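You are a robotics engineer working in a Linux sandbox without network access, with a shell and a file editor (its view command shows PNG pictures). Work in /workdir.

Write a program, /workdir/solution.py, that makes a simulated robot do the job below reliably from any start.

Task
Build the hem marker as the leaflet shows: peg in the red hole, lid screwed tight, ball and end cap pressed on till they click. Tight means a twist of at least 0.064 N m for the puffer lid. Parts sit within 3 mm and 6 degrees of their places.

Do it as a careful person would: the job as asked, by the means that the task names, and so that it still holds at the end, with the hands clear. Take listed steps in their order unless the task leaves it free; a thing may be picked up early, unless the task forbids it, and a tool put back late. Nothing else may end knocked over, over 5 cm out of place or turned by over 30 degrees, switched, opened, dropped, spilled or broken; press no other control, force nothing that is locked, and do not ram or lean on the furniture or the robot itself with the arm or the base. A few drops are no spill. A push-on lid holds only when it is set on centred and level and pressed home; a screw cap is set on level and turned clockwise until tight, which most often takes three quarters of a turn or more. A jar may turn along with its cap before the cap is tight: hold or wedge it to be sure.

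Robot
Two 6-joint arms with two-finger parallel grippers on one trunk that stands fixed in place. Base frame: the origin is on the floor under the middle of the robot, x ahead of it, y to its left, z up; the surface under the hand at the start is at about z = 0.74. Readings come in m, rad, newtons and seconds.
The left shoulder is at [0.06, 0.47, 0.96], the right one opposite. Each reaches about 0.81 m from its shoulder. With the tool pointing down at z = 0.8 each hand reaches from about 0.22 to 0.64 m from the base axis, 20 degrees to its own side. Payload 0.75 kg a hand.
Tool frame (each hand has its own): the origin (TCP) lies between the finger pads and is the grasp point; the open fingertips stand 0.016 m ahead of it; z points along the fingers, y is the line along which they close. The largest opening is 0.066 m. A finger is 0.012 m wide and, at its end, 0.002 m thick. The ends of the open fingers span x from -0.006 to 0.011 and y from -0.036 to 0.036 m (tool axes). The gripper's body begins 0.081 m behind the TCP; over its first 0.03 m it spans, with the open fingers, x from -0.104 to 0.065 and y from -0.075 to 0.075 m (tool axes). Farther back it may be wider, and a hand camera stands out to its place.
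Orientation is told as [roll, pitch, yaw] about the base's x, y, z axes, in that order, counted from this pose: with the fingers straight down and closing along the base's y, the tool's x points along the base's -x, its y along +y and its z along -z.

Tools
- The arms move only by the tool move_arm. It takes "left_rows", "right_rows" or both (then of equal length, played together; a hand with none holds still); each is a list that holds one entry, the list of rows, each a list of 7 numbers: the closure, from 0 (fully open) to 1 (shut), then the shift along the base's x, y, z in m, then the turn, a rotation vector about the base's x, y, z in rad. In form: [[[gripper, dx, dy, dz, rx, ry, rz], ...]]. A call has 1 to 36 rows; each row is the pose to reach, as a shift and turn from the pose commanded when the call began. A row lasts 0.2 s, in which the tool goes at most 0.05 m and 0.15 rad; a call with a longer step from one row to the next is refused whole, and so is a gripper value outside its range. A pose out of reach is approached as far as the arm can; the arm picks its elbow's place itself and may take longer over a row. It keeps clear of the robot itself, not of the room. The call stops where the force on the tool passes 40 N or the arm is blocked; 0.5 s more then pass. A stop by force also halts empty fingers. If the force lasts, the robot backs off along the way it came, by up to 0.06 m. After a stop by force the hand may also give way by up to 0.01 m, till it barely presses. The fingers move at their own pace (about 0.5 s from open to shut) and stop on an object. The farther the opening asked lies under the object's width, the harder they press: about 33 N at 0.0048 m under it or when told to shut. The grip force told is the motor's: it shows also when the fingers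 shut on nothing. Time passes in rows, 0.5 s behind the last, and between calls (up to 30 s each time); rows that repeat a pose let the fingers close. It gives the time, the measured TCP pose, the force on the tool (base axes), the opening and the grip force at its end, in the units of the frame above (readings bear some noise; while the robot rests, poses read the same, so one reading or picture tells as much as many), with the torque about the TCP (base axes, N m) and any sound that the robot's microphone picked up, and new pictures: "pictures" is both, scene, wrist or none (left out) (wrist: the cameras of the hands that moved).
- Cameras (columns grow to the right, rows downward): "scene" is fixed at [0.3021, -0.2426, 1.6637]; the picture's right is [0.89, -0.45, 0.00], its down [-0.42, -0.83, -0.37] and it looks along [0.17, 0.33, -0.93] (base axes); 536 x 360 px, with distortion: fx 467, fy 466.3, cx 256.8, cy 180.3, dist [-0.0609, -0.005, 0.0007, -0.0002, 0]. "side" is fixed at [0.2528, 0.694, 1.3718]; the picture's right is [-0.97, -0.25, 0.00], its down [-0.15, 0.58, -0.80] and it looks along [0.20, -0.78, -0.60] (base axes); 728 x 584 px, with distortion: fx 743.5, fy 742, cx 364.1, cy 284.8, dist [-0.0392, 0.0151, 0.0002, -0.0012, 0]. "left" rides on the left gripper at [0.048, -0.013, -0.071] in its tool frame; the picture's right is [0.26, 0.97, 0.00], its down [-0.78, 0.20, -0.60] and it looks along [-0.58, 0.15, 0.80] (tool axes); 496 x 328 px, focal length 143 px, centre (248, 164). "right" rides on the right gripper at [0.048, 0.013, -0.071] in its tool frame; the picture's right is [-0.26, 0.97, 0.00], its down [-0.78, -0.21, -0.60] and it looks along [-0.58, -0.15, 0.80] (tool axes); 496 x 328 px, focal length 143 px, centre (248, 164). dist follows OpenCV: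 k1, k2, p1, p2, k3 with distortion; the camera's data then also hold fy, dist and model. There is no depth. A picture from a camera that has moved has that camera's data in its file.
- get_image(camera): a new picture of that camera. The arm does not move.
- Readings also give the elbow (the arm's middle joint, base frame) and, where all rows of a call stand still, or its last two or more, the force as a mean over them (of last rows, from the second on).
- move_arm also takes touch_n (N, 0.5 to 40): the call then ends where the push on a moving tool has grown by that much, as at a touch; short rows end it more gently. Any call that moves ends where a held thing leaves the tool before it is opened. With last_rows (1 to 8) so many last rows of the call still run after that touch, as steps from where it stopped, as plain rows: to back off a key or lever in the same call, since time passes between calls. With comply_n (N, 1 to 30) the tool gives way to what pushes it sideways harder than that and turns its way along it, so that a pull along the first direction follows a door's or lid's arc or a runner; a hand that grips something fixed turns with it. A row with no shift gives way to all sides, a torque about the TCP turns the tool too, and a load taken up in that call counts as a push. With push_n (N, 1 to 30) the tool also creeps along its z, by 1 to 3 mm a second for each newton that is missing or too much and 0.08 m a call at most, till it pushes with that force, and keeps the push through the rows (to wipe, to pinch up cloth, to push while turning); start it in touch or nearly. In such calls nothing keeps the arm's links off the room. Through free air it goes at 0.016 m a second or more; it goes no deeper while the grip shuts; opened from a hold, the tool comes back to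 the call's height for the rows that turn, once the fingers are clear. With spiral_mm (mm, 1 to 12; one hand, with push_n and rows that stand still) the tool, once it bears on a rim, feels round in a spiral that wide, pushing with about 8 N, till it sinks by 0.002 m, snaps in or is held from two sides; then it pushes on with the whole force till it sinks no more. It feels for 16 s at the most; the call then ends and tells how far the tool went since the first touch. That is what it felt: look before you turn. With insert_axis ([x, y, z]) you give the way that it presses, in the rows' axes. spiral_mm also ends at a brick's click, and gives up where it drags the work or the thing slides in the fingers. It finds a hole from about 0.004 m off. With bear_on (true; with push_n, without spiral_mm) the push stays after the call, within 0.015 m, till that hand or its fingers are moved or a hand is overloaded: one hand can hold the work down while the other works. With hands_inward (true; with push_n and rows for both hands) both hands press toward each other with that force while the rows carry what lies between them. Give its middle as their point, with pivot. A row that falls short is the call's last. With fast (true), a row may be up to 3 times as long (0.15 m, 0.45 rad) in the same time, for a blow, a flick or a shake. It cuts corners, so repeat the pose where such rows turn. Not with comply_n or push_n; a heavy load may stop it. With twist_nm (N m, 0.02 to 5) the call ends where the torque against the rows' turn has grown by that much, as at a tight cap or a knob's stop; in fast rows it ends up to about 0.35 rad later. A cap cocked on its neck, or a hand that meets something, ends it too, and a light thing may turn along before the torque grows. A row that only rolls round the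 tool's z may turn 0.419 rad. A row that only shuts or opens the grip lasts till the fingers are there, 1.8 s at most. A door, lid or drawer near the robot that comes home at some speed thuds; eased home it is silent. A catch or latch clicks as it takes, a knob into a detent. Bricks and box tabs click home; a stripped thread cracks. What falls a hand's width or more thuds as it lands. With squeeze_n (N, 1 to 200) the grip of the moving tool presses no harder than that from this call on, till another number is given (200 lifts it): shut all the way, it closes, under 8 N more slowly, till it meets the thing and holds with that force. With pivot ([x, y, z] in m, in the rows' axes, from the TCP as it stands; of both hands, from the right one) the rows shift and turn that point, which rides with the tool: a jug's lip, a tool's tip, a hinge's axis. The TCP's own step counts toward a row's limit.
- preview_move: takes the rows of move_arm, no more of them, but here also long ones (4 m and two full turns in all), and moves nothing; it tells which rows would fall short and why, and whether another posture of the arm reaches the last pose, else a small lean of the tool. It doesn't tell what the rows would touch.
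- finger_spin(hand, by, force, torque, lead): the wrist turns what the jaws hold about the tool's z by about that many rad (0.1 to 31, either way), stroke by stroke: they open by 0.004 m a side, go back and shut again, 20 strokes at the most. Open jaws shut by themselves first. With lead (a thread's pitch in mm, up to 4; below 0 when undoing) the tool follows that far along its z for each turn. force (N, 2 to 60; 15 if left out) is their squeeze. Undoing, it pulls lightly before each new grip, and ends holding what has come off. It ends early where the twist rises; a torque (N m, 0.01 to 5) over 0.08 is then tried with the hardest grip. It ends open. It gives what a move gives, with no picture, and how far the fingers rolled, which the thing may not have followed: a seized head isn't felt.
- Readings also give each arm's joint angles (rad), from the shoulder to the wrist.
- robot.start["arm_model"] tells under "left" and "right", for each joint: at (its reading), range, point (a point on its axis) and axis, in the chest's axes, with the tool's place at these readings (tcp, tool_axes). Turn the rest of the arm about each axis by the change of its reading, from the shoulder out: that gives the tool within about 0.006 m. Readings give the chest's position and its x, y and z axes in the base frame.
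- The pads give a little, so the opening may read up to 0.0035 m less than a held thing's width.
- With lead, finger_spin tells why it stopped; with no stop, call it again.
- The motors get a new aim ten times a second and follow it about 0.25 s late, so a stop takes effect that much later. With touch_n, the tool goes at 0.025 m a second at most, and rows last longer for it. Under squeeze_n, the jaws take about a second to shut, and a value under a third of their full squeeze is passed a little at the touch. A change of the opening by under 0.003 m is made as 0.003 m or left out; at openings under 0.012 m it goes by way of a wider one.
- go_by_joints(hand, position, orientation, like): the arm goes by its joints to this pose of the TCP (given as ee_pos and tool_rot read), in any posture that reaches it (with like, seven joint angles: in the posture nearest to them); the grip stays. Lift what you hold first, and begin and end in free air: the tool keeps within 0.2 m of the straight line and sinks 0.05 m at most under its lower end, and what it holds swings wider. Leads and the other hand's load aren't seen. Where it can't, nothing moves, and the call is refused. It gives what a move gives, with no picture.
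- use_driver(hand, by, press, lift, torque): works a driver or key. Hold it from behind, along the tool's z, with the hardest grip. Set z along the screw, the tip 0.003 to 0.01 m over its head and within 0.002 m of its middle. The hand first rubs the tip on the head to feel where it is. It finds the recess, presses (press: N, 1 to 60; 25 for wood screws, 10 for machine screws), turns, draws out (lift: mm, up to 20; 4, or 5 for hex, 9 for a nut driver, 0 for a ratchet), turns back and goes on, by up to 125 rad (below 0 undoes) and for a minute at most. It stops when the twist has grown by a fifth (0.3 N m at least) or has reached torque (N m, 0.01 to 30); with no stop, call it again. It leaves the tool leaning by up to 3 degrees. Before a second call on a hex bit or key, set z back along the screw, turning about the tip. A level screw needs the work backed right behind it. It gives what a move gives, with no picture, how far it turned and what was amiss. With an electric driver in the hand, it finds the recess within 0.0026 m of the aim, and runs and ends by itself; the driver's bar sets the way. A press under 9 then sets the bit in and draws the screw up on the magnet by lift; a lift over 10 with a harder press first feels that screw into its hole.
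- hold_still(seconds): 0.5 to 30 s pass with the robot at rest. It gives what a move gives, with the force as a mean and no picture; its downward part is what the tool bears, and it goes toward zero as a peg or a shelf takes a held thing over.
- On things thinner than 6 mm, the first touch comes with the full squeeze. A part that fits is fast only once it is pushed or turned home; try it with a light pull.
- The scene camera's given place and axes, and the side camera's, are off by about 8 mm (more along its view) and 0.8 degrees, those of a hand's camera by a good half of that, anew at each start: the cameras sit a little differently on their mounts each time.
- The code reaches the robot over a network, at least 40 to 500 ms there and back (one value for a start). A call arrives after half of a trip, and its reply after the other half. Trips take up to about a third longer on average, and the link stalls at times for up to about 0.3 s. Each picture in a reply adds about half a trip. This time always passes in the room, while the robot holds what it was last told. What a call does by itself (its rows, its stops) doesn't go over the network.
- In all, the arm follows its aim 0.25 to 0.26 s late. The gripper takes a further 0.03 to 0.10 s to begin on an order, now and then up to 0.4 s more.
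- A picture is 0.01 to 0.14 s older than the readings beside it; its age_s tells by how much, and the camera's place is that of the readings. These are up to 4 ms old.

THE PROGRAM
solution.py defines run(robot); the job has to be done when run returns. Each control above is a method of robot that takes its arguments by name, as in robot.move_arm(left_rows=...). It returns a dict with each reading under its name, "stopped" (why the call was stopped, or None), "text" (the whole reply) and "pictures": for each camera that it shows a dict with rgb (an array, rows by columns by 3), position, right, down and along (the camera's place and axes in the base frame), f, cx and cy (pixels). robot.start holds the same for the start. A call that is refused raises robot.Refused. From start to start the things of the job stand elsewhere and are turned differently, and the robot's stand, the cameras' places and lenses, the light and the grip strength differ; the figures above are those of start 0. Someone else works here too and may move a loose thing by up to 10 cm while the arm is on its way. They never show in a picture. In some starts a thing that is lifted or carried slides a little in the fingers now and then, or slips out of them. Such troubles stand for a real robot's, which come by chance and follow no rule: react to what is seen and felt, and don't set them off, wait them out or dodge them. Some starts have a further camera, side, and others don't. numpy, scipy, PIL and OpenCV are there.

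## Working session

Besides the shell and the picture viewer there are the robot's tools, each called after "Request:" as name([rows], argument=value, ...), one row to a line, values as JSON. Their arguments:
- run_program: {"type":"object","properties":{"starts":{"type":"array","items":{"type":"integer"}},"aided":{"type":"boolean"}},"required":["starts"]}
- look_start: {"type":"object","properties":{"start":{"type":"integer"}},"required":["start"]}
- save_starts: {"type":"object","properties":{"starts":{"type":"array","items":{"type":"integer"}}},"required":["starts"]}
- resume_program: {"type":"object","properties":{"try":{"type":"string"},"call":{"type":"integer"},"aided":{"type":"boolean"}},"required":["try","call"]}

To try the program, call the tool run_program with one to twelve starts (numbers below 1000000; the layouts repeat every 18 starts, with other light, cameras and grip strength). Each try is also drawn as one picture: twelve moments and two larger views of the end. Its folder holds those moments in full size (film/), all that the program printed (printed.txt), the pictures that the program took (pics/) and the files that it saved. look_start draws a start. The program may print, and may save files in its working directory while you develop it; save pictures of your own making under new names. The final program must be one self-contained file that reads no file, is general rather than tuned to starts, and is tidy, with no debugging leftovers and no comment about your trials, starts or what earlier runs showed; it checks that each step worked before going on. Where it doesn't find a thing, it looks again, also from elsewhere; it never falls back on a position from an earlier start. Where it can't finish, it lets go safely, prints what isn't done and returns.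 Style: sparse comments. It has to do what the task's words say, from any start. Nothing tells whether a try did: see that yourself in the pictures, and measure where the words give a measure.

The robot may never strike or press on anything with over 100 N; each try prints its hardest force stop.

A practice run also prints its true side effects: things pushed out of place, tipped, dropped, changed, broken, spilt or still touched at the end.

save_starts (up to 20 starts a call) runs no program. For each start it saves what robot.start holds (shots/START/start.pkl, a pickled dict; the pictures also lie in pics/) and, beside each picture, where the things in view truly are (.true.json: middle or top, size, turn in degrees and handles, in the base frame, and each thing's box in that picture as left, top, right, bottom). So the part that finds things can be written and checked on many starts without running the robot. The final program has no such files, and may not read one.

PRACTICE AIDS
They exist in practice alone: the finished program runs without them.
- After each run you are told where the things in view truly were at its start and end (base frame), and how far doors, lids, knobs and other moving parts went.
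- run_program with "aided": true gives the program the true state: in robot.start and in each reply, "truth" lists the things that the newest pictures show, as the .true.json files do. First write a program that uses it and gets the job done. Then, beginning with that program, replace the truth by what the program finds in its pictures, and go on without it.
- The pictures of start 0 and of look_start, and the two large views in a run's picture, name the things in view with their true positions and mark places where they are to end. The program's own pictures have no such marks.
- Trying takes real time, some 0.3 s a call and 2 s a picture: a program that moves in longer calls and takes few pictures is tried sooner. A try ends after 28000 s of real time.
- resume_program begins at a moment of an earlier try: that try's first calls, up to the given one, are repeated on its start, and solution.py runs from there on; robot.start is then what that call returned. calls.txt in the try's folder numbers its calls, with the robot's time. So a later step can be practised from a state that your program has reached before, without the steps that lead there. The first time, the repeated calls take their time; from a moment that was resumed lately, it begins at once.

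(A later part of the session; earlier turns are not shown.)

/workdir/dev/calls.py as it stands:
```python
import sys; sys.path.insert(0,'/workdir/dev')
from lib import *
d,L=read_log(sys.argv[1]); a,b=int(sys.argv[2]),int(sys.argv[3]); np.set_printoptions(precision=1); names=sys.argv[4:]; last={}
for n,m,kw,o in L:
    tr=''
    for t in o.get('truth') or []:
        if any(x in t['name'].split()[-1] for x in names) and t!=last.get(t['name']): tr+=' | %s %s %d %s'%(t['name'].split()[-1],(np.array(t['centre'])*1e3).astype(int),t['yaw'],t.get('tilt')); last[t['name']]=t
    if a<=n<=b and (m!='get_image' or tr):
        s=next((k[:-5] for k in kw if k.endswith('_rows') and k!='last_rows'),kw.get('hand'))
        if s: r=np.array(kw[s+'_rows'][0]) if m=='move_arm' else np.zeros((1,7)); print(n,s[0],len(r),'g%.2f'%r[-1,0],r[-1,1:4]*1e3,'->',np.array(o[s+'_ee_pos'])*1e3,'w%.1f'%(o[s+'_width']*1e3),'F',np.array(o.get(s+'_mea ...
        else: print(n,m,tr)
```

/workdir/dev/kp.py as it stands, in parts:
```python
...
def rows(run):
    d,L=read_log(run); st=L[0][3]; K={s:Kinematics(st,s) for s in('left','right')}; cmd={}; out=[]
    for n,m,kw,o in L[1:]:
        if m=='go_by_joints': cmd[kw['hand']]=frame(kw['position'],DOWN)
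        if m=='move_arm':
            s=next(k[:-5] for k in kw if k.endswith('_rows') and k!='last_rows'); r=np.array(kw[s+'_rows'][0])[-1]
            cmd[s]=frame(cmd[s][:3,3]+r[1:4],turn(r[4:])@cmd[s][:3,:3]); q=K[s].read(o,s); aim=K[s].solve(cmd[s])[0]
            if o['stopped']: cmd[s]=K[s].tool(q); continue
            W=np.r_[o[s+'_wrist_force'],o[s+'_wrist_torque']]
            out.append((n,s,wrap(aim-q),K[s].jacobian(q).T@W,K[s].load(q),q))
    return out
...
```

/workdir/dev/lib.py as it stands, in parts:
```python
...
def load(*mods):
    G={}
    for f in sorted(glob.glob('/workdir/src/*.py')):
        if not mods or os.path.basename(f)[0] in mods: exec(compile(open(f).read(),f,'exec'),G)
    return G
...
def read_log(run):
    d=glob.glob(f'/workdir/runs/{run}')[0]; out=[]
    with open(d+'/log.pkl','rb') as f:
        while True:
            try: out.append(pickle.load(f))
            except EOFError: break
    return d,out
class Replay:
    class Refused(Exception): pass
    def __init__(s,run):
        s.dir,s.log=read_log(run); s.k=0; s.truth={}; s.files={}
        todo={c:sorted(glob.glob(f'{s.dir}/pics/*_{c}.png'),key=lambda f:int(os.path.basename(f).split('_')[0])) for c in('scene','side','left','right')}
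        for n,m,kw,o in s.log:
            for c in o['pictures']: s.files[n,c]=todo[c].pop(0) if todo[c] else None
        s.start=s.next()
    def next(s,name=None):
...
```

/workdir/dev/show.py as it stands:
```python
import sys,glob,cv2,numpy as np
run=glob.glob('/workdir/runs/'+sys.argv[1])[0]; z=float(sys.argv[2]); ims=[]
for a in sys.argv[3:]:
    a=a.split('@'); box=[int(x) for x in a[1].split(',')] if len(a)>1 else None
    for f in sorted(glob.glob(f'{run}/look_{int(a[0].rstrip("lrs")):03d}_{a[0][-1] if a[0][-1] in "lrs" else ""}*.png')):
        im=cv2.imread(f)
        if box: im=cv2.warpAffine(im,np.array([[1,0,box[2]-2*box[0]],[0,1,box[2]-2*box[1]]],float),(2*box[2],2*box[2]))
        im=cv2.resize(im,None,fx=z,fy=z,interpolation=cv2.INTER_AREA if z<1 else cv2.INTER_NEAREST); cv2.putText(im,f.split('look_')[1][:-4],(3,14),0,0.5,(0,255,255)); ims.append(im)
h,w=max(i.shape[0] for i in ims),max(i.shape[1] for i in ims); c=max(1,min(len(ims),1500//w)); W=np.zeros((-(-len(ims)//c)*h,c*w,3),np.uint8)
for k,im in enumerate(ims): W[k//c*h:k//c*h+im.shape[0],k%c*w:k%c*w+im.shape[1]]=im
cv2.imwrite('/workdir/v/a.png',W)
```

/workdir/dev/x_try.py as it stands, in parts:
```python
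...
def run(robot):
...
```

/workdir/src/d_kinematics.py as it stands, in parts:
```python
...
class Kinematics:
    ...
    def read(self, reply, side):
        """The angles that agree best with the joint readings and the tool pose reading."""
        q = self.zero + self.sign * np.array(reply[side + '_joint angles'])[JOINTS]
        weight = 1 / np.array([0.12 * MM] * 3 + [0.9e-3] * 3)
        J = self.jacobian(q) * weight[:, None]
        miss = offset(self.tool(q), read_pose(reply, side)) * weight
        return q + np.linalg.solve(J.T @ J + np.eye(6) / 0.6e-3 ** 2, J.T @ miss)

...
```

View /workdir/v/a.png

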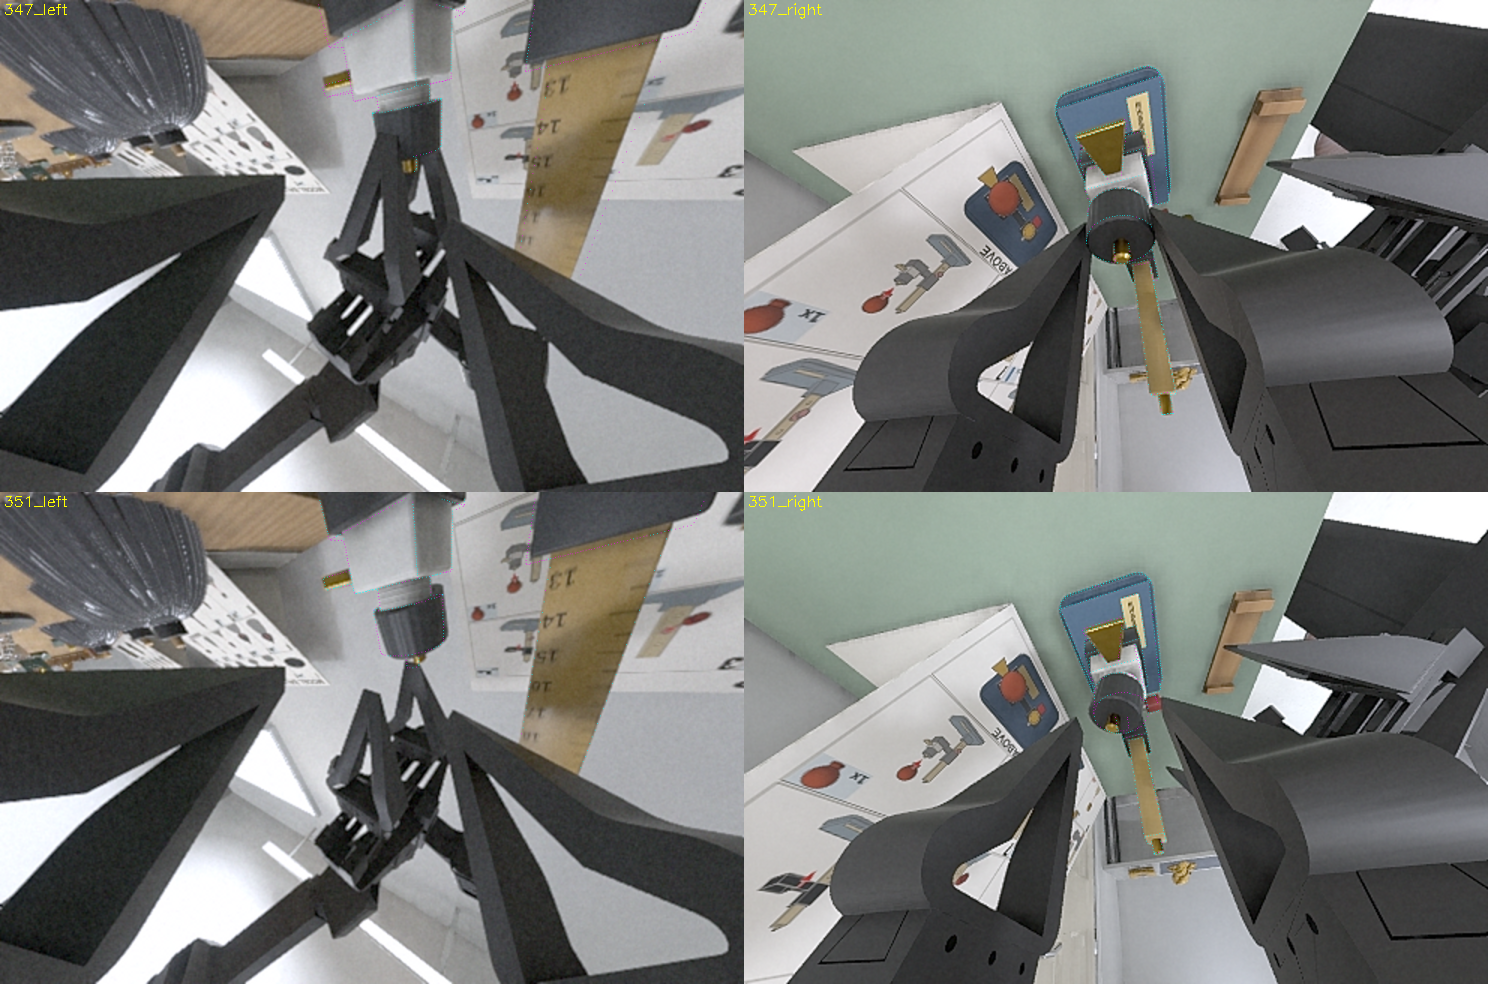

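```bash
cd /workdir; grep ' look ' runs/017_start13/dev.txt | awk '$1>=235' | cut -c1-170; python3 dev/show.py 017_start13 1.0 303l@270,60,240 306l@270,60,240 312l@270,60,240 303r@248,164,240 306r@248,164,240 312r@248,164,240; python3 dev/calls.py 017_start13 262 352 lid cartridge puffer slider rule | cut -c1-230
```

```text
235 look r foo 0.97/212 rul 0.92/107 peg 0.81/21 sli 0.93/217 puf 0.60/239
239 look r l foo 0.96/211 rul 0.88/203 peg 0.92/49 sli 0.88/503 puf 0.50/391
242 look r l foo 0.96/236 rul 0.88/182 peg 0.88/43 sli 0.82/559 puf 0.79/404
246 look r l foo 0.94/239 rul 0.17/160 peg 0.39/46 sli 0.59/569 puf 0.84/325
249 look r l foo 0.96/247 rul 0.29/138 peg 0.34/48 sli 0.75/539 puf 0.88/306
253 look r l foo 0.91/249 rul 0.38/156 peg 0.85/49 sli 0.88/543 puf 0.86/306 lid 0.97/25 bal 1.00/15
257 look s foo 0.90/163 rul 0.65/39 sli 0.96/89 puf 0.84/62 lid 0.99/28 bal 0.82/31
259 look r foo 1.00/286 sli 0.90/66 puf 1.00/71 car 0.95/35 lid 0.94/93
261 look r foo 0.99/299 car 0.93/41 lid 0.96/117
265 look r foo 1.00/337 sli 1.00/48 car 1.00/30 lid 0.94/106
267 look r foo 0.98/252 rul 0.31/148 peg 0.75/32 sli 0.87/205 puf 0.90/97 car 0.97/30 lid 0.93/38 bal 0.96/40
271 look r l foo 0.94/130 rul 0.27/194 peg 0.78/31 sli 0.75/278 puf 0.81/273 car 0.97/81 lid 0.97/36 bal 0.95/40
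274 look r l foo 0.95/149 rul 0.45/194 peg 0.91/39 sli 0.80/311 puf 0.85/284 car 0.98/62 lid 1.00/35 bal 0.95/43
278 look r l foo 0.95/136 rul 0.49/163 peg 0.84/44 sli 0.79/326 puf 0.78/278 car 0.96/41 lid 1.00/28 bal 0.96/40
281 look r l foo 0.78/103 rul 0.33/149 peg 0.69/51 sli 0.84/351 puf 0.68/238 bal 0.95/33
285 look r l foo 0.95/123 rul 0.66/152 peg 0.82/29 sli 0.76/324 puf 0.66/335 car 0.87/37 lid 0.91/35 bal 0.95/35
289 look s foo 0.91/162 rul 0.73/38 sli 0.91/83 puf 0.84/58 lid 0.98/28 bal 0.84/31
291 look r foo 0.97/271 sli 0.90/27 puf 0.92/66 lid 0.95/86 cap 1.00/41
293 look r foo 0.99/243 sli 0.97/42 puf 0.88/73 lid 0.97/106
297 look r foo 0.98/258 lid 0.97/98 cap 1.00/24
299 look r foo 0.97/276 rul 0.97/84 sli 0.92/61 puf 0.88/158 lid 0.88/94
303 look r l foo 0.97/276 rul 0.87/140 sli 0.66/193 puf 0.78/346 car 1.00/22 lid 0.88/164
306 look r l foo 0.99/268 rul 0.89/165 sli 0.76/216 puf 0.74/300 lid 0.83/160
312 look r l foo 0.99/273 rul 0.73/160 sli 0.76/241 puf 0.70/285 lid 0.83/156
315 look r l foo 0.98/273 rul 0.91/161 sli 0.78/230 puf 0.78/301 lid 0.81/158
321 look r l foo 0.98/281 rul 0.72/158 sli 0.85/261 puf 0.77/283 lid 0.85/153
324 look r l foo 0.99/289 rul 0.90/156 sli 0.80/224 puf 0.77/303 lid 0.83/157
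330 look r l foo 1.00/272 rul 0.79/159 sli 0.81/247 puf 0.81/287 lid 0.82/156
333 look r l foo 0.95/281 rul 0.96/157 sli 0.81/237 puf 0.79/291 lid 0.85/159
338 look r l foo 0.98/277 rul 0.69/160 sli 0.36/252 puf 0.67/272 lid 0.81/155
341 look r l foo 0.98/281 rul 0.68/159 sli 0.27/254 puf 0.63/281 lid 0.81/153
344 look r l foo 0.99/283 rul 0.69/160 sli 0.27/278 puf 0.64/282 lid 0.85/154
347 look r l foo 0.97/285 rul 0.71/159 sli 0.33/263 puf 0.59/280 lid 0.86/155
351 look r l foo 0.97/268 rul 0.96/141 sli 0.53/249 puf 0.59/265 lid 0.50/182
262 r 8 g0.57 [  1.3  -2.2 -18.3] -> [ 514.5 -240.6  790. ] w27.8 F [1. 1. 2.]  
263 r 4 g1.00 [0. 0. 0.] -> [ 513.8 -241.3  789.5] w12.8 F [-1. -0.  3.]   | cartridge [ 511 -244  762] 162 1
264 r 7 g1.00 [ 6.7  3.2 48.2] -> [ 513.3 -241.6  817.9] w12.8 F [-1. -1. -3.]   | cartridge [ 510 -244  791] 162 1
266 r 21 g1.00 [-51.4 108.8 105.5] -> [ 467.6 -132.3  937.9] w12.8 F [-7. -6. -1.]   | cartridge [ 466 -132  911] 105 2
268 l 36 g0.00 [  94.3 -588.3  -69.1] -> [377.6 -92.2 960.4] w65.9 F [-3.  6.  2.]   | cartridge [ 466 -131  912] 105 2
269 l 10 g0.00 [ 28.3 -41.  -61.3] -> [ 401.3 -136.1  899.9] w65.9 F [-3.  6.  3.]   | cartridge [ 467 -130  912] 105 2
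272 r 7 g1.00 [  1.4  -7.4 -30.6] -> [ 470.7 -135.1  912.4] w12.8 F [0. 1. 2.]   | cartridge [ 468 -134  886] 105 2
274 get_image  | cartridge [ 468 -135  885] 105 2
275 r 5 g1.00 [ 3.4  2.8 18. ] -> [ 470.8 -135.   914. ] w12.8 F [-2. -1. -2.]   | slider [ 466 -105  843] -85 2 | puffer [ 469 -143  846] -85 2 | cartridge [ 469 -134  887] 105 2
276 r 34 g1.00 [ -0.   -1.2 -23.1] -> [ 471.1 -135.7  902.4] w12.8 F [-7. -5.  0.]   | rule [463 -74 845] -85 1 | puffer [ 469 -143  846] -85 4 | cartridge [ 469 -135  876] 106 2
278 get_image  | rule [464 -74 845] -85 1 | puffer [ 469 -143  846] -85 4
279 r 22 g1.00 [ -7.8   1.7 -28.9] -> [ 470.3 -135.3  882.1] w12.8 F [ 1. -2.  8.]   | slider [ 467 -105  843] -85 3 | puffer [ 470 -143  844] -85 3 | cartridge [ 468 -134  856] 105 2
282 r 4 g0.65 [0. 0. 0.] -> [ 470.1 -135.8  881.8] w22.7 F [-3. -4.  6.]   | rule [464 -74 845] -86 1 | puffer [ 469 -143  845] -86 3 | cartridge [ 468 -134  853] 106 3
283 r 9 g0.65 [ 8.  -4.4 58.1] -> [ 469.9 -139.5  916.5] w22.7 F [-1.  1. -3.]   | rule [465 -74 845] -85 1 | slider [ 467 -105  843] -86 2 | puffer [ 469 -142  846] -86 2 | cartridge [ 469 -133  854] 106 2
286 l 36 g0.00 [-61.9 636.  127.1] -> [ 346.   495.6 1036.6] w65.9 F [ 3. -1.  1.]  
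287 l 9 g0.00 [-60.   -7.6   2.7] -> [ 284.1  490.4 1040.3] w65.9 F [ 3. -2.  2.]  
288 r 23 g0.65 [-205.4 -356.7   99. ] -> [ 272.6 -493.4 1036.7] w22.7 F [4. 1. 2.]  
290 r 21 g0.15 [ 182.   286.6 -223.5] -> [ 449.3 -213.8  809.3] w55.8 F [-5. -3.  2.]  
292 r 6 g0.15 [  2.5   3.6 -26. ] -> [ 451.4 -209.5  783.2] w55.8 F [-2. -1.  1.]  
294 r 8 g0.33 [  5.4  -2.4 -17.7] -> [ 452.7 -210.5  765.1] w43.8 F [-4. -3.  2.]  
295 r 4 g1.00 [0. 0. 0.] -> [ 453.4 -210.3  765.3] w29.0 F [-3. -2.  1.]   | lid [ 455 -214  755] -93 0
296 r 7 g1.00 [-1.6  2.9 39.6] -> [ 452.1 -211.8  793.4] w29.0 F [-0.  0. -3.]   | lid [ 454 -215  783] -93 1
297 get_image  | lid [ 454 -215  783] -93 1
298 r 29 g1.00 [ 10.1  74.9 108.6] -> [ 467.3 -132.5  914. ] w29.0 F [-2. -2.  0.]   | lid [ 467 -133  906] -31 3
299 get_image  | lid [ 467 -134  906] -31 3
300 l 36 g0.00 [  92.1 -589.4  -68.3] -> [374.5 -95.9 961.8] w65.9 F [-2.  6.  2.]   | lid [ 467 -133  905] -31 3
301 l 10 g0.00 [ 28.  -41.  -61.4] -> [ 398.7 -138.2  899.2] w65.9 F [-3.  6.  2.]  
304 r 7 g1.00 [  1.6  -5.4 -22.4] -> [ 469.1 -134.6  893.5] w29.0 F [2. 3. 2.]   | lid [ 469 -135  885] -32 3
305 get_image  | lid [ 469 -135  885] -32 3
307 r 5 g1.00 [2.6 2.  2.4] -> [ 468.5 -134.2  892.1] w29.0 F [-5. -3. -1.]   | lid [ 468 -135  884] -32 4
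308 r 34 g1.00 [-0.3 -0.5 -6.1] -> [ 470.8 -133.4  890.1] w29.0 F [-2. -1.  5.]   | slider [ 468 -105  843] -85 2 | puffer [ 471 -142  846] -85 2 | cartridge [ 470 -133  854] 106 2 | lid [ 471 -134  882] -32 4
309 r 34 g1.00 [-0.2  0.2 -1.9] -> [ 470.1 -134.2  889.8] w29.0 F [-6. -4.  4.]   | slider [ 467 -105  843] -85 3 | puffer [ 470 -143  845] -86 3 | cartridge [ 469 -134  853] 106 3 | lid [ 470 -135  882] -32 4
310 r 34 g1.00 [-2.4  2.7 -0.5] -> [ 470.7 -133.3  889.6] w29.0 F [-5. -5.  6.]   | slider [ 468 -105  843] -85 3 | puffer [ 471 -142  845] -84 2 | cartridge [ 470 -133  853] 107 2 | lid [ 471 -134  881] -32 4
311 get_image  | lid [ 471 -134  881] -32 4
312 get_image  | lid [ 471 -134  881] -32 4
313 r 5 g1.00 [ 4.3 -2.8 11. ] -> [ 469.7 -134.6  892.5] w29.0 F [-5. -4. -1.]   | slider [ 467 -105  843] -85 2 | puffer [ 470 -142  846] -85 2 | cartridge [ 469 -133  854] 106 2 | lid [ 470 -135  884] -31 4
315 get_image  | lid [ 470 -135  884] -31 4
316 r 4 g1.00 [-3.  -0.8 -5.3] -> [ 471.8 -132.9  892.5] w29.0 F [2. 2. 2.]   | lid [ 472 -134  884] -31 4
317 r 34 g1.00 [-1.3 -1.4  5.6] -> [ 470.  -135.1  890.2] w29.0 F [5. 4. 1.]   | slider [ 467 -105  843] -86 2 | puffer [ 470 -143  845] -86 2 | cartridge [ 469 -134  854] 105 2 | lid [ 470 -136  882] -31 4
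318 r 34 g1.00 [  0.9   5.  -10.8] -> [ 470.7 -134.6  889.3] w29.0 F [-4. -4.  5.]   | slider [ 468 -105  843] -85 3 | puffer [ 471 -142  845] -85 2 | cartridge [ 470 -133  853] 106 2 | lid [ 471 -135  881] -31 4
319 r 34 g1.00 [ 2.2 -2.7 -0.8] -> [ 471.1 -134.6  889.1] w29.0 F [-6. -4.  5.]   | rule [464 -74 845] -85 1 | slider [ 467 -105  842] -85 3 | cartridge [ 470 -133  853] 106 2
321 get_image  | rule [465 -74 845] -85 1
322 r 5 g1.00 [-0.6  3.7 24.9] -> [ 471.3 -134.5  895.4] w29.0 F [ 3.  0. -2.]   | slider [ 467 -105  843] -85 2 | puffer [ 470 -142  846] -85 2 | cartridge [ 469 -133  854] 106 2 | lid [ 471 -135  887] -31 4
325 r 5 g1.00 [ -1.4  -0.3 -17.3] -> [ 469.4 -134.4  890.6] w29.0 F [-6. -3. -0.]   | rule [464 -74 845] -85 1 | slider [ 467 -105  843] -86 2 | puffer [ 470 -142  846] -86 2 | cartridge [ 469 -134  854] 106 2 | lid [ 469 -135  88
326 r 34 g1.00 [-4.1 -1.7  3.1] -> [ 469.3 -134.8  890.1] w29.0 F [5. 4. 2.]   | rule [465 -74 845] -86 1 | slider [ 467 -105  843] -86 3 | puffer [ 469 -143  845] -86 3 | cartridge [ 469 -134  853] 105 3 | lid [ 469 -135  882] -3
327 r 34 g1.00 [  2.6   0.6 -10.3] -> [ 470.6 -133.9  889.8] w29.0 F [-4. -4.  6.]   | rule [465 -74 845] -85 1 | slider [ 467 -105  842] -85 3 | puffer [ 471 -142  845] -86 2 | cartridge [ 470 -133  853] 106 2 | lid [ 471 -135  8
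328 r 34 g1.00 [-2.7 -0.6  9.4] -> [ 470.5 -133.3  890.1] w29.0 F [6. 2. 3.]   | slider [ 467 -105  843] -85 2 | puffer [ 470 -142  846] -86 2 | cartridge [ 470 -133  854] 106 2 | lid [ 470 -134  882] -32 4
330 get_image  | cartridge [ 469 -133  854] 106 2
331 r 5 g1.00 [ 8.2 -0.2 15.8] -> [ 470.1 -133.3  893.9] w29.0 F [-0. -1. -3.]   | rule [464 -74 845] -85 1 | slider [ 467 -105  843] -85 2 | cartridge [ 469 -133  854] 106 2 | lid [ 470 -134  886] -32 4
332 get_image  | lid [ 470 -134  886] -32 4
334 r 4 g1.00 [ -4.4   2.9 -17.6] -> [ 469.9 -133.2  891.3] w29.0 F [-4. -4. -0.]   | lid [ 470 -134  883] -32 4
335 r 34 g1.00 [ 2.5 -3.9 -6.2] -> [ 471.1 -133.3  889.7] w29.0 F [-4. -2.  5.]   | slider [ 467 -105  843] -85 2 | puffer [ 470 -142  845] -85 2 | cartridge [ 469 -134  853] 106 2 | lid [ 471 -134  882] -32 4
336 r 34 g1.00 [-2.5  2.9 -1.7] -> [ 472.  -133.1  888.5] w29.0 F [-1. -1.  5.]   | rule [465 -74 845] -85 1 | slider [ 468 -105  841] -85 2 | puffer [ 471 -142  844] -85 2 | cartridge [ 470 -133  852] 106 2 | lid [ 472 -134  880]
339 r 22 g1.00 [-2.4 -1.9 -9.1] -> [ 473.  -134.5  887.1] w29.0 F [ 0. -2. 12.]   | rule [465 -74 845] -85 2 | slider [ 468 -106  841] -84 3 | puffer [ 472 -143  843] -84 3 | cartridge [ 471 -134  851] 107 3 | lid [ 473 -135  879]
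342 r 22 g1.00 [3.3 1.1 1.3] -> [ 473.3 -134.3  887. ] w29.0 F [-3. -5. 11.]   | slider [ 468 -105  841] -84 3 | puffer [ 472 -142  843] -85 3 | cartridge [ 471 -134  851] 106 3 | lid [ 473 -135  879] -32 5
345 r 22 g1.00 [-0.3 -0.7 -3.1] -> [ 474.  -134.5  887.1] w29.0 F [-6. -5. 12.]   | slider [ 469 -105  841] -84 3 | puffer [ 472 -143  842] -84 3 | cartridge [ 471 -134  851] 107 3 | lid [ 474 -135  879] -31 5
347 get_image  | puffer [ 472 -143  843] -84 3
348 r 4 g0.41 [0. 0. 0.] -> [ 470.9 -133.2  874.7] w38.9 F [-2. -2.  2.]   | rule [464 -73 845] -85 1 | slider [ 467 -105  842] -85 2 | puffer [ 470 -142  845] -86 2 | cartridge [ 469 -133  853] 105 2 | lid [ 474 -132  879] -38 14
349 r 9 g0.41 [  6.5 -13.1  55.6] -> [ 472.3 -144.7  912.9] w38.9 F [-0.  1. -4.]   | lid [ 474 -132  879] -39 14
```

View /workdir/v/a.png

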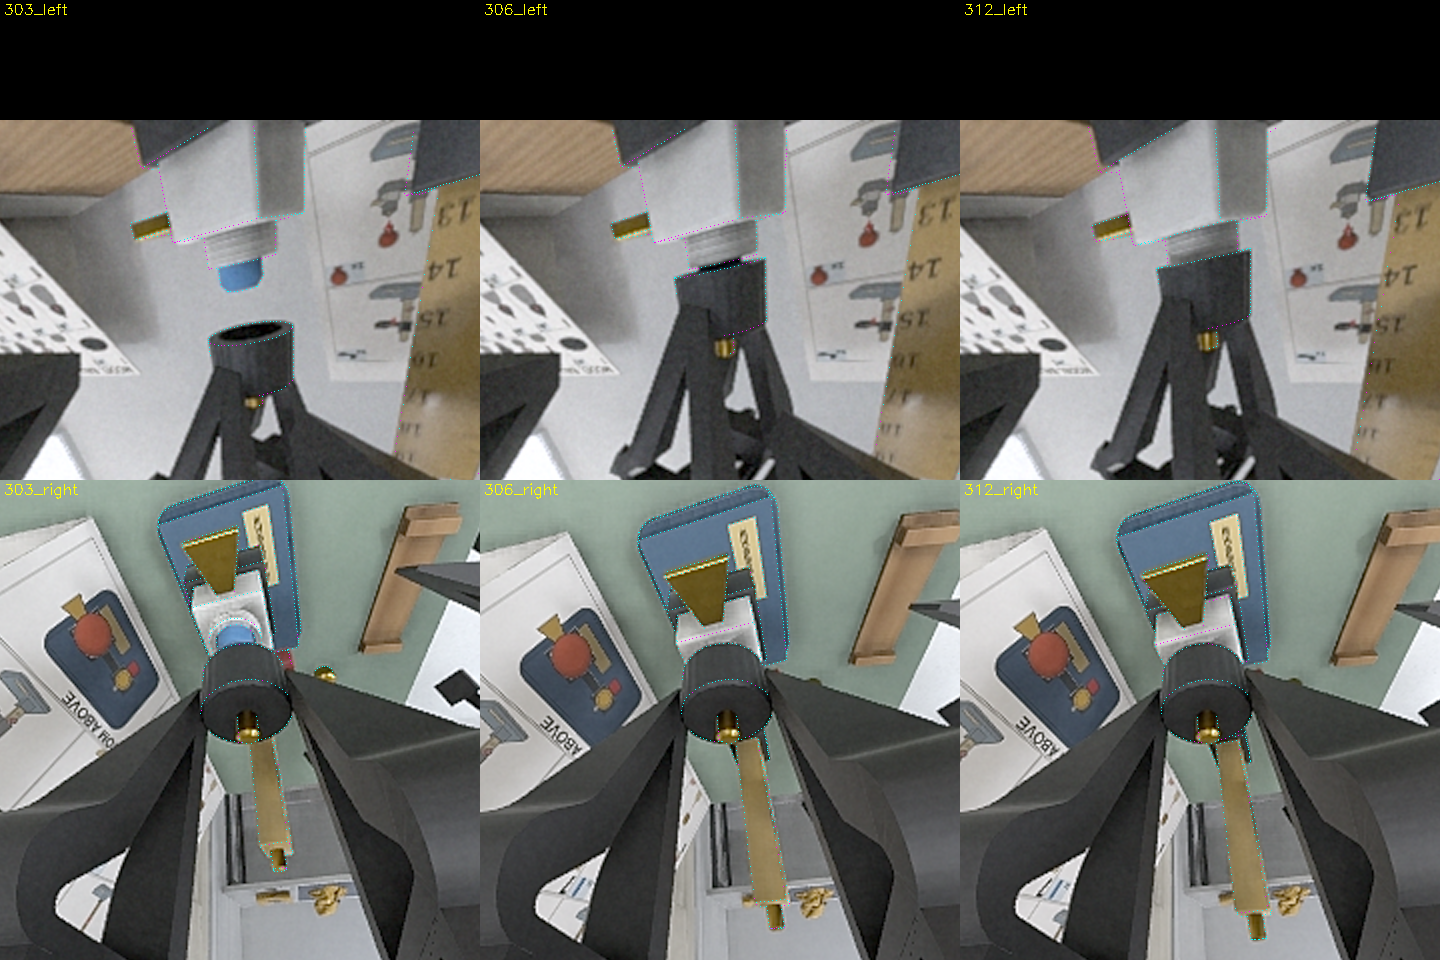

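```bash
cd /workdir/dev; python3 - <<'E'
import re
s=open('lib.py').read()
s=s.replace("""    return d,out
class Replay""","""    return d,out
def chain(*runs):
    out=[]
    for r in runs:
        L=read_log(r)[1]
        if out: out=[x for x in out if x[0]<L[1][0]]+L[1:]
        else: out=L
    return out
class Replay""")
open('lib.py','w').write(s)
s=open('kp.py').read()
s=s.replace("d,L=read_log(run);","L=chain(*run.split('+'));").replace("K[s].load(q),q))","K[s].load(q),q,len(kw[s+'_rows'][0])))")
open('kp.py','w').write(s)
E
cat > t8.py <<'E'
from kp import *
np.set_printoptions(precision=0)
R=[r for r in rows(sys.argv[1]) if r[1][0]==sys.argv[2] and int(sys.argv[3])<=r[0]<=int(sys.argv[4])]
p=None; SAG=np.array([0, -2.7, -2.5, -6, -6.5, 0])
for n,s,e,t,l,q,k in R:
    half=np.array([5, 1.5 + 1.4 * abs(l[1]), 6.5, 2.4, 1.3, 5])
    print(n,'rows',k,'e-mid',e*1e3-SAG*l,'half %.0f'%half[1],'tau %.1f %.1f %.1f'%tuple(-t[:3]),'dq',(q-p)*1e3 if p is not None else q); p=q
E
python3 t8.py 015_start13+017_start13 r 220 335
```

```text
223 rows 30 e-mid [ -4. -15.   8.   7.   2.  -0.] half 8 tau -1.0 -0.4 1.2 dq [ 0. -1.  2. -1.  1. -1.]
224 rows 24 e-mid [-5. -8.  7.  3.  3.  5.] half 4 tau -0.1 0.3 1.3 dq [-543. -530.   93.  857.   48.  475.]
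226 rows 19 e-mid [ 2.  9. -6.  1. -2.  4.] half 10 tau -0.1 -0.2 -1.6 dq [ 668.  896. -246.  261. -612. 1356.]
228 rows 6 e-mid [ 4. 13.  8.  4. -4. -4.] half 11 tau -0.1 0.9 1.0 dq [  9.  53.  20.  14. -70. -16.]
230 rows 9 e-mid [ 3. 12.  3.  2.  5. -6.] half 11 tau 0.2 1.1 1.0 dq [ 11.  42.  11.  16. -57.  -4.]
231 rows 4 e-mid [ 3. 12.  3. -5. -2.  5.] half 11 tau -0.0 1.2 0.3 dq [  0.   1.  -0.   7.   7. -12.]
232 rows 7 e-mid [  3. -12.  -7.  -2.  -6.  10.] half 10 tau -0.2 -1.5 -1.2 dq [  0. -70. -10. -24.  84.  26.]
234 rows 16 e-mid [-0. 13. -9.  1.  0.  0.] half 13 tau -0.2 -0.6 -2.0 dq [  14.  166. -631.  -65.  321.  756.]
240 rows 7 e-mid [ 4. 14. -7. -0.  1.  6.] half 13 tau 0.2 -0.1 -1.2 dq [ 11.  28. -16. -41.   4.  25.]
243 rows 4 e-mid [ -0. -12.   5.  -1.   1.   3.] half 13 tau 0.1 0.0 2.0 dq [ -7.  -4.   7.  18.  -5. -13.]
244 rows 34 e-mid [ -5. -12.   2.  -3.   0.  -4.] half 13 tau 0.1 -1.7 -0.1 dq [4. 9. 9. 1. 2. 7.]
247 rows 22 e-mid [-4. 20.  2. -1.  6. -1.] half 13 tau -0.4 2.9 1.1 dq [  7.  -2.  41. -12. -64.   2.]
250 rows 4 e-mid [-3.  7.  2. -0. -4.  1.] half 13 tau -0.4 -0.1 -1.0 dq [-1. 13. -0. -1. 10. -2.]
251 rows 9 e-mid [ -4. -12.  -7.  -3.   0.   8.] half 13 tau -0.1 -1.1 -0.3 dq [-16. -59. -46.  -4. 100.   1.]
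256 rows 25 e-mid [-2. -8.  7. -3.  3. -6.] half 4 tau -0.1 0.2 1.4 dq [ -711. -1072.   866.  -163.   279. -2143.]
258 rows 21 e-mid [ 7. 11. -7. -3. -4.  6.] half 13 tau 0.1 -1.0 -2.5 dq [ 561. 1158. -779.   -8. -380.  527.]
260 rows 6 e-mid [ 4. 12. 12. -0. -9.  0.] half 13 tau 0.3 1.0 0.6 dq [  4.  40.  21.  -4. -62.   7.]
262 rows 8 e-mid [-3. 15.  4.  1.  4. -3.] half 13 tau -0.0 0.7 0.4 dq [ -2.  29.  16.  10. -54. -12.]
263 rows 4 e-mid [-3. 14.  4.  2.  1. -3.] half 13 tau 0.0 2.2 1.1 dq [-0.  1.  0. -0.  3. -0.]
264 rows 7 e-mid [ -2. -13. -16.  -2.   9.   7.] half 13 tau -0.0 -1.7 -1.2 dq [ -1. -54.  -6.   4.  56.  -4.]
266 rows 21 e-mid [  0.  16. -14.  -1.  -0.   4.] half 13 tau -0.0 -0.6 -2.4 dq [ 220.  -72. -291.   14.  337. 1217.]
272 rows 7 e-mid [ -7.  17.   0.   7.   5. -11.] half 13 tau -0.3 0.8 0.7 dq [ -8.  23.  45.  -0. -61.  -7.]
275 rows 5 e-mid [ -6.  -7. -11.   4.   1. -10.] half 13 tau -0.2 -1.4 -1.3 dq [-3. -0. -5.  7.  5. -4.]
276 rows 34 e-mid [ -5.  16. -14.  -1.   6.  -2.] half 13 tau -0.3 -0.5 -2.2 dq [ -1.  14.  14.  -2. -21.  -8.]
279 rows 22 e-mid [ 5. 20.  7. -0.  1.  6.] half 13 tau 0.8 4.2 2.2 dq [ -1.   7.  57.   6. -79.   1.]
282 rows 4 e-mid [ 5. 19.  8.  1. -3.  4.] half 13 tau 0.2 2.5 0.1 dq [ 0.  1. -0. -1.  3.  2.]
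283 rows 9 e-mid [ -4. -10. -18.  -3.   3.   6.] half 13 tau -0.7 -1.4 -0.9 dq [ -4. -29. -68.  -4. 112.  -0.]
288 rows 23 e-mid [-4. -5.  3.  1.  7. -3.] half 4 tau -0.2 0.2 1.8 dq [ -757. -1115.   999.   -31.   139. -1712.]
290 rows 21 e-mid [ 5.  8. -3.  2. -5. -1.] half 11 tau 0.0 -0.2 -1.8 dq [ 669.  970. -321.   -7. -869.  100.]
292 rows 6 e-mid [ 3. 10. -9.  5.  7. -7.] half 11 tau 0.1 0.0 -0.7 dq [  4.  65.  -4.   2. -68.  -5.]
294 rows 8 e-mid [ -4.  13. -15.   2.   3.   1.] half 12 tau -0.2 0.1 -1.4 dq [ -3.  47. -11.  -3. -24.   2.]
295 rows 4 e-mid [ -4.  12. -14.   6.   5.  -4.] half 12 tau 0.2 0.0 -1.4 dq [ 0.  0. -1. -3. -2.  5.]
296 rows 7 e-mid [  6. -14.  -9.  -4.   5.   3.] half 11 tau -0.1 -1.5 -0.9 dq [ -2. -65.  -4.  10.  77. -12.]
298 rows 29 e-mid [ 2. 17. -8.  2.  1. -0.] half 13 tau 0.0 0.1 -0.7 dq [   27.    25.  -503.   250.   560. -1132.]
304 rows 7 e-mid [-3. 16. -1.  2.  5. -4.] half 13 tau -0.7 1.4 1.5 dq [ -7.  22.  34.   9. -55.  -8.]
307 rows 5 e-mid [ -4.  15. -10.   3.   1.  -8.] half 13 tau -0.4 -0.9 -1.9 dq [-3.  5. -3. 13.  6. -7.]
308 rows 34 e-mid [-3. 17. -2.  2.  2. -5.] half 13 tau -0.4 2.3 0.7 dq [ -1.   6.  -3.  -0. -10.  -3.]
309 rows 34 e-mid [-2. 23. -5.  1. -0. -5.] half 13 tau -0.3 1.8 -0.8 dq [-1. -3.  6.  1. -2. -1.]
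310 rows 34 e-mid [ 4. 19.  2.  2. -3. -1.] half 13 tau 0.3 2.5 -0.3 dq [ 3.  4. -7. -5.  2. -4.]
313 rows 5 e-mid [ -4.  11. -11.   3.   0.  -6.] half 13 tau -0.2 -0.9 -2.1 dq [ -3.   5. -21.   2.  36.   0.]
316 rows 4 e-mid [-4. 10.  8.  6.  3. -9.] half 13 tau -0.2 1.1 1.2 dq [ -0.   1.  -0.   4. -14.  -3.]
317 rows 34 e-mid [-1. -6.  9.  1.  1. -7.] half 13 tau 0.3 1.1 2.2 dq [-3.  0.  6.  4.  6. -2.]
318 rows 34 e-mid [  6.  25. -12.  -0.   6.   4.] half 13 tau -0.1 2.0 -0.3 dq [  2.  -2.   7.  -4. -16.  -3.]
319 rows 34 e-mid [ 0. 21. -3. -1. -4. -2.] half 13 tau -0.3 2.2 -0.5 dq [-2.  4. -6.  6.  7. -2.]
322 rows 5 e-mid [  6.  -8. -13.  -1.   9.   5.] half 13 tau 0.6 -1.0 0.0 dq [ 1. -9. -6. -4. 10.  5.]
325 rows 5 e-mid [  4.  15. -13.   1.   3.   6.] half 13 tau -0.6 -0.6 -1.9 dq [  9.   8.  -1. -21.   4.  16.]
326 rows 34 e-mid [ 6. -2.  4.  2.  5.  3.] half 13 tau 0.2 1.5 2.4 dq [-1. -2.  5.  2. -5.  3.]
327 rows 34 e-mid [ 5. 23. -6.  1.  7.  2.] half 13 tau 0.2 2.6 0.2 dq [ 1.  3. -4. -3. -3.  0.]
328 rows 34 e-mid [ 6. -5. 14. -0.  1.  1.] half 13 tau 0.9 1.9 2.6 dq [-1.  1. -3.  6.  4.  1.]
331 rows 5 e-mid [ -6. -14.  -8.   9.   2.  -6.] half 13 tau 0.2 -1.7 -1.1 dq [-2. -3. -7.  6. 13. -3.]
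334 rows 4 e-mid [ 5. 14. -9.  2.  2. -2.] half 13 tau 0.1 -0.7 -1.7 dq [ 1.  6. -3. -1.  2. -0.]
335 rows 34 e-mid [-2. 21. -7.  1.  5. -2.] half 13 tau -0.6 2.0 0.1 dq [ -1.   1.   5.  -0. -11.  -0.]
```

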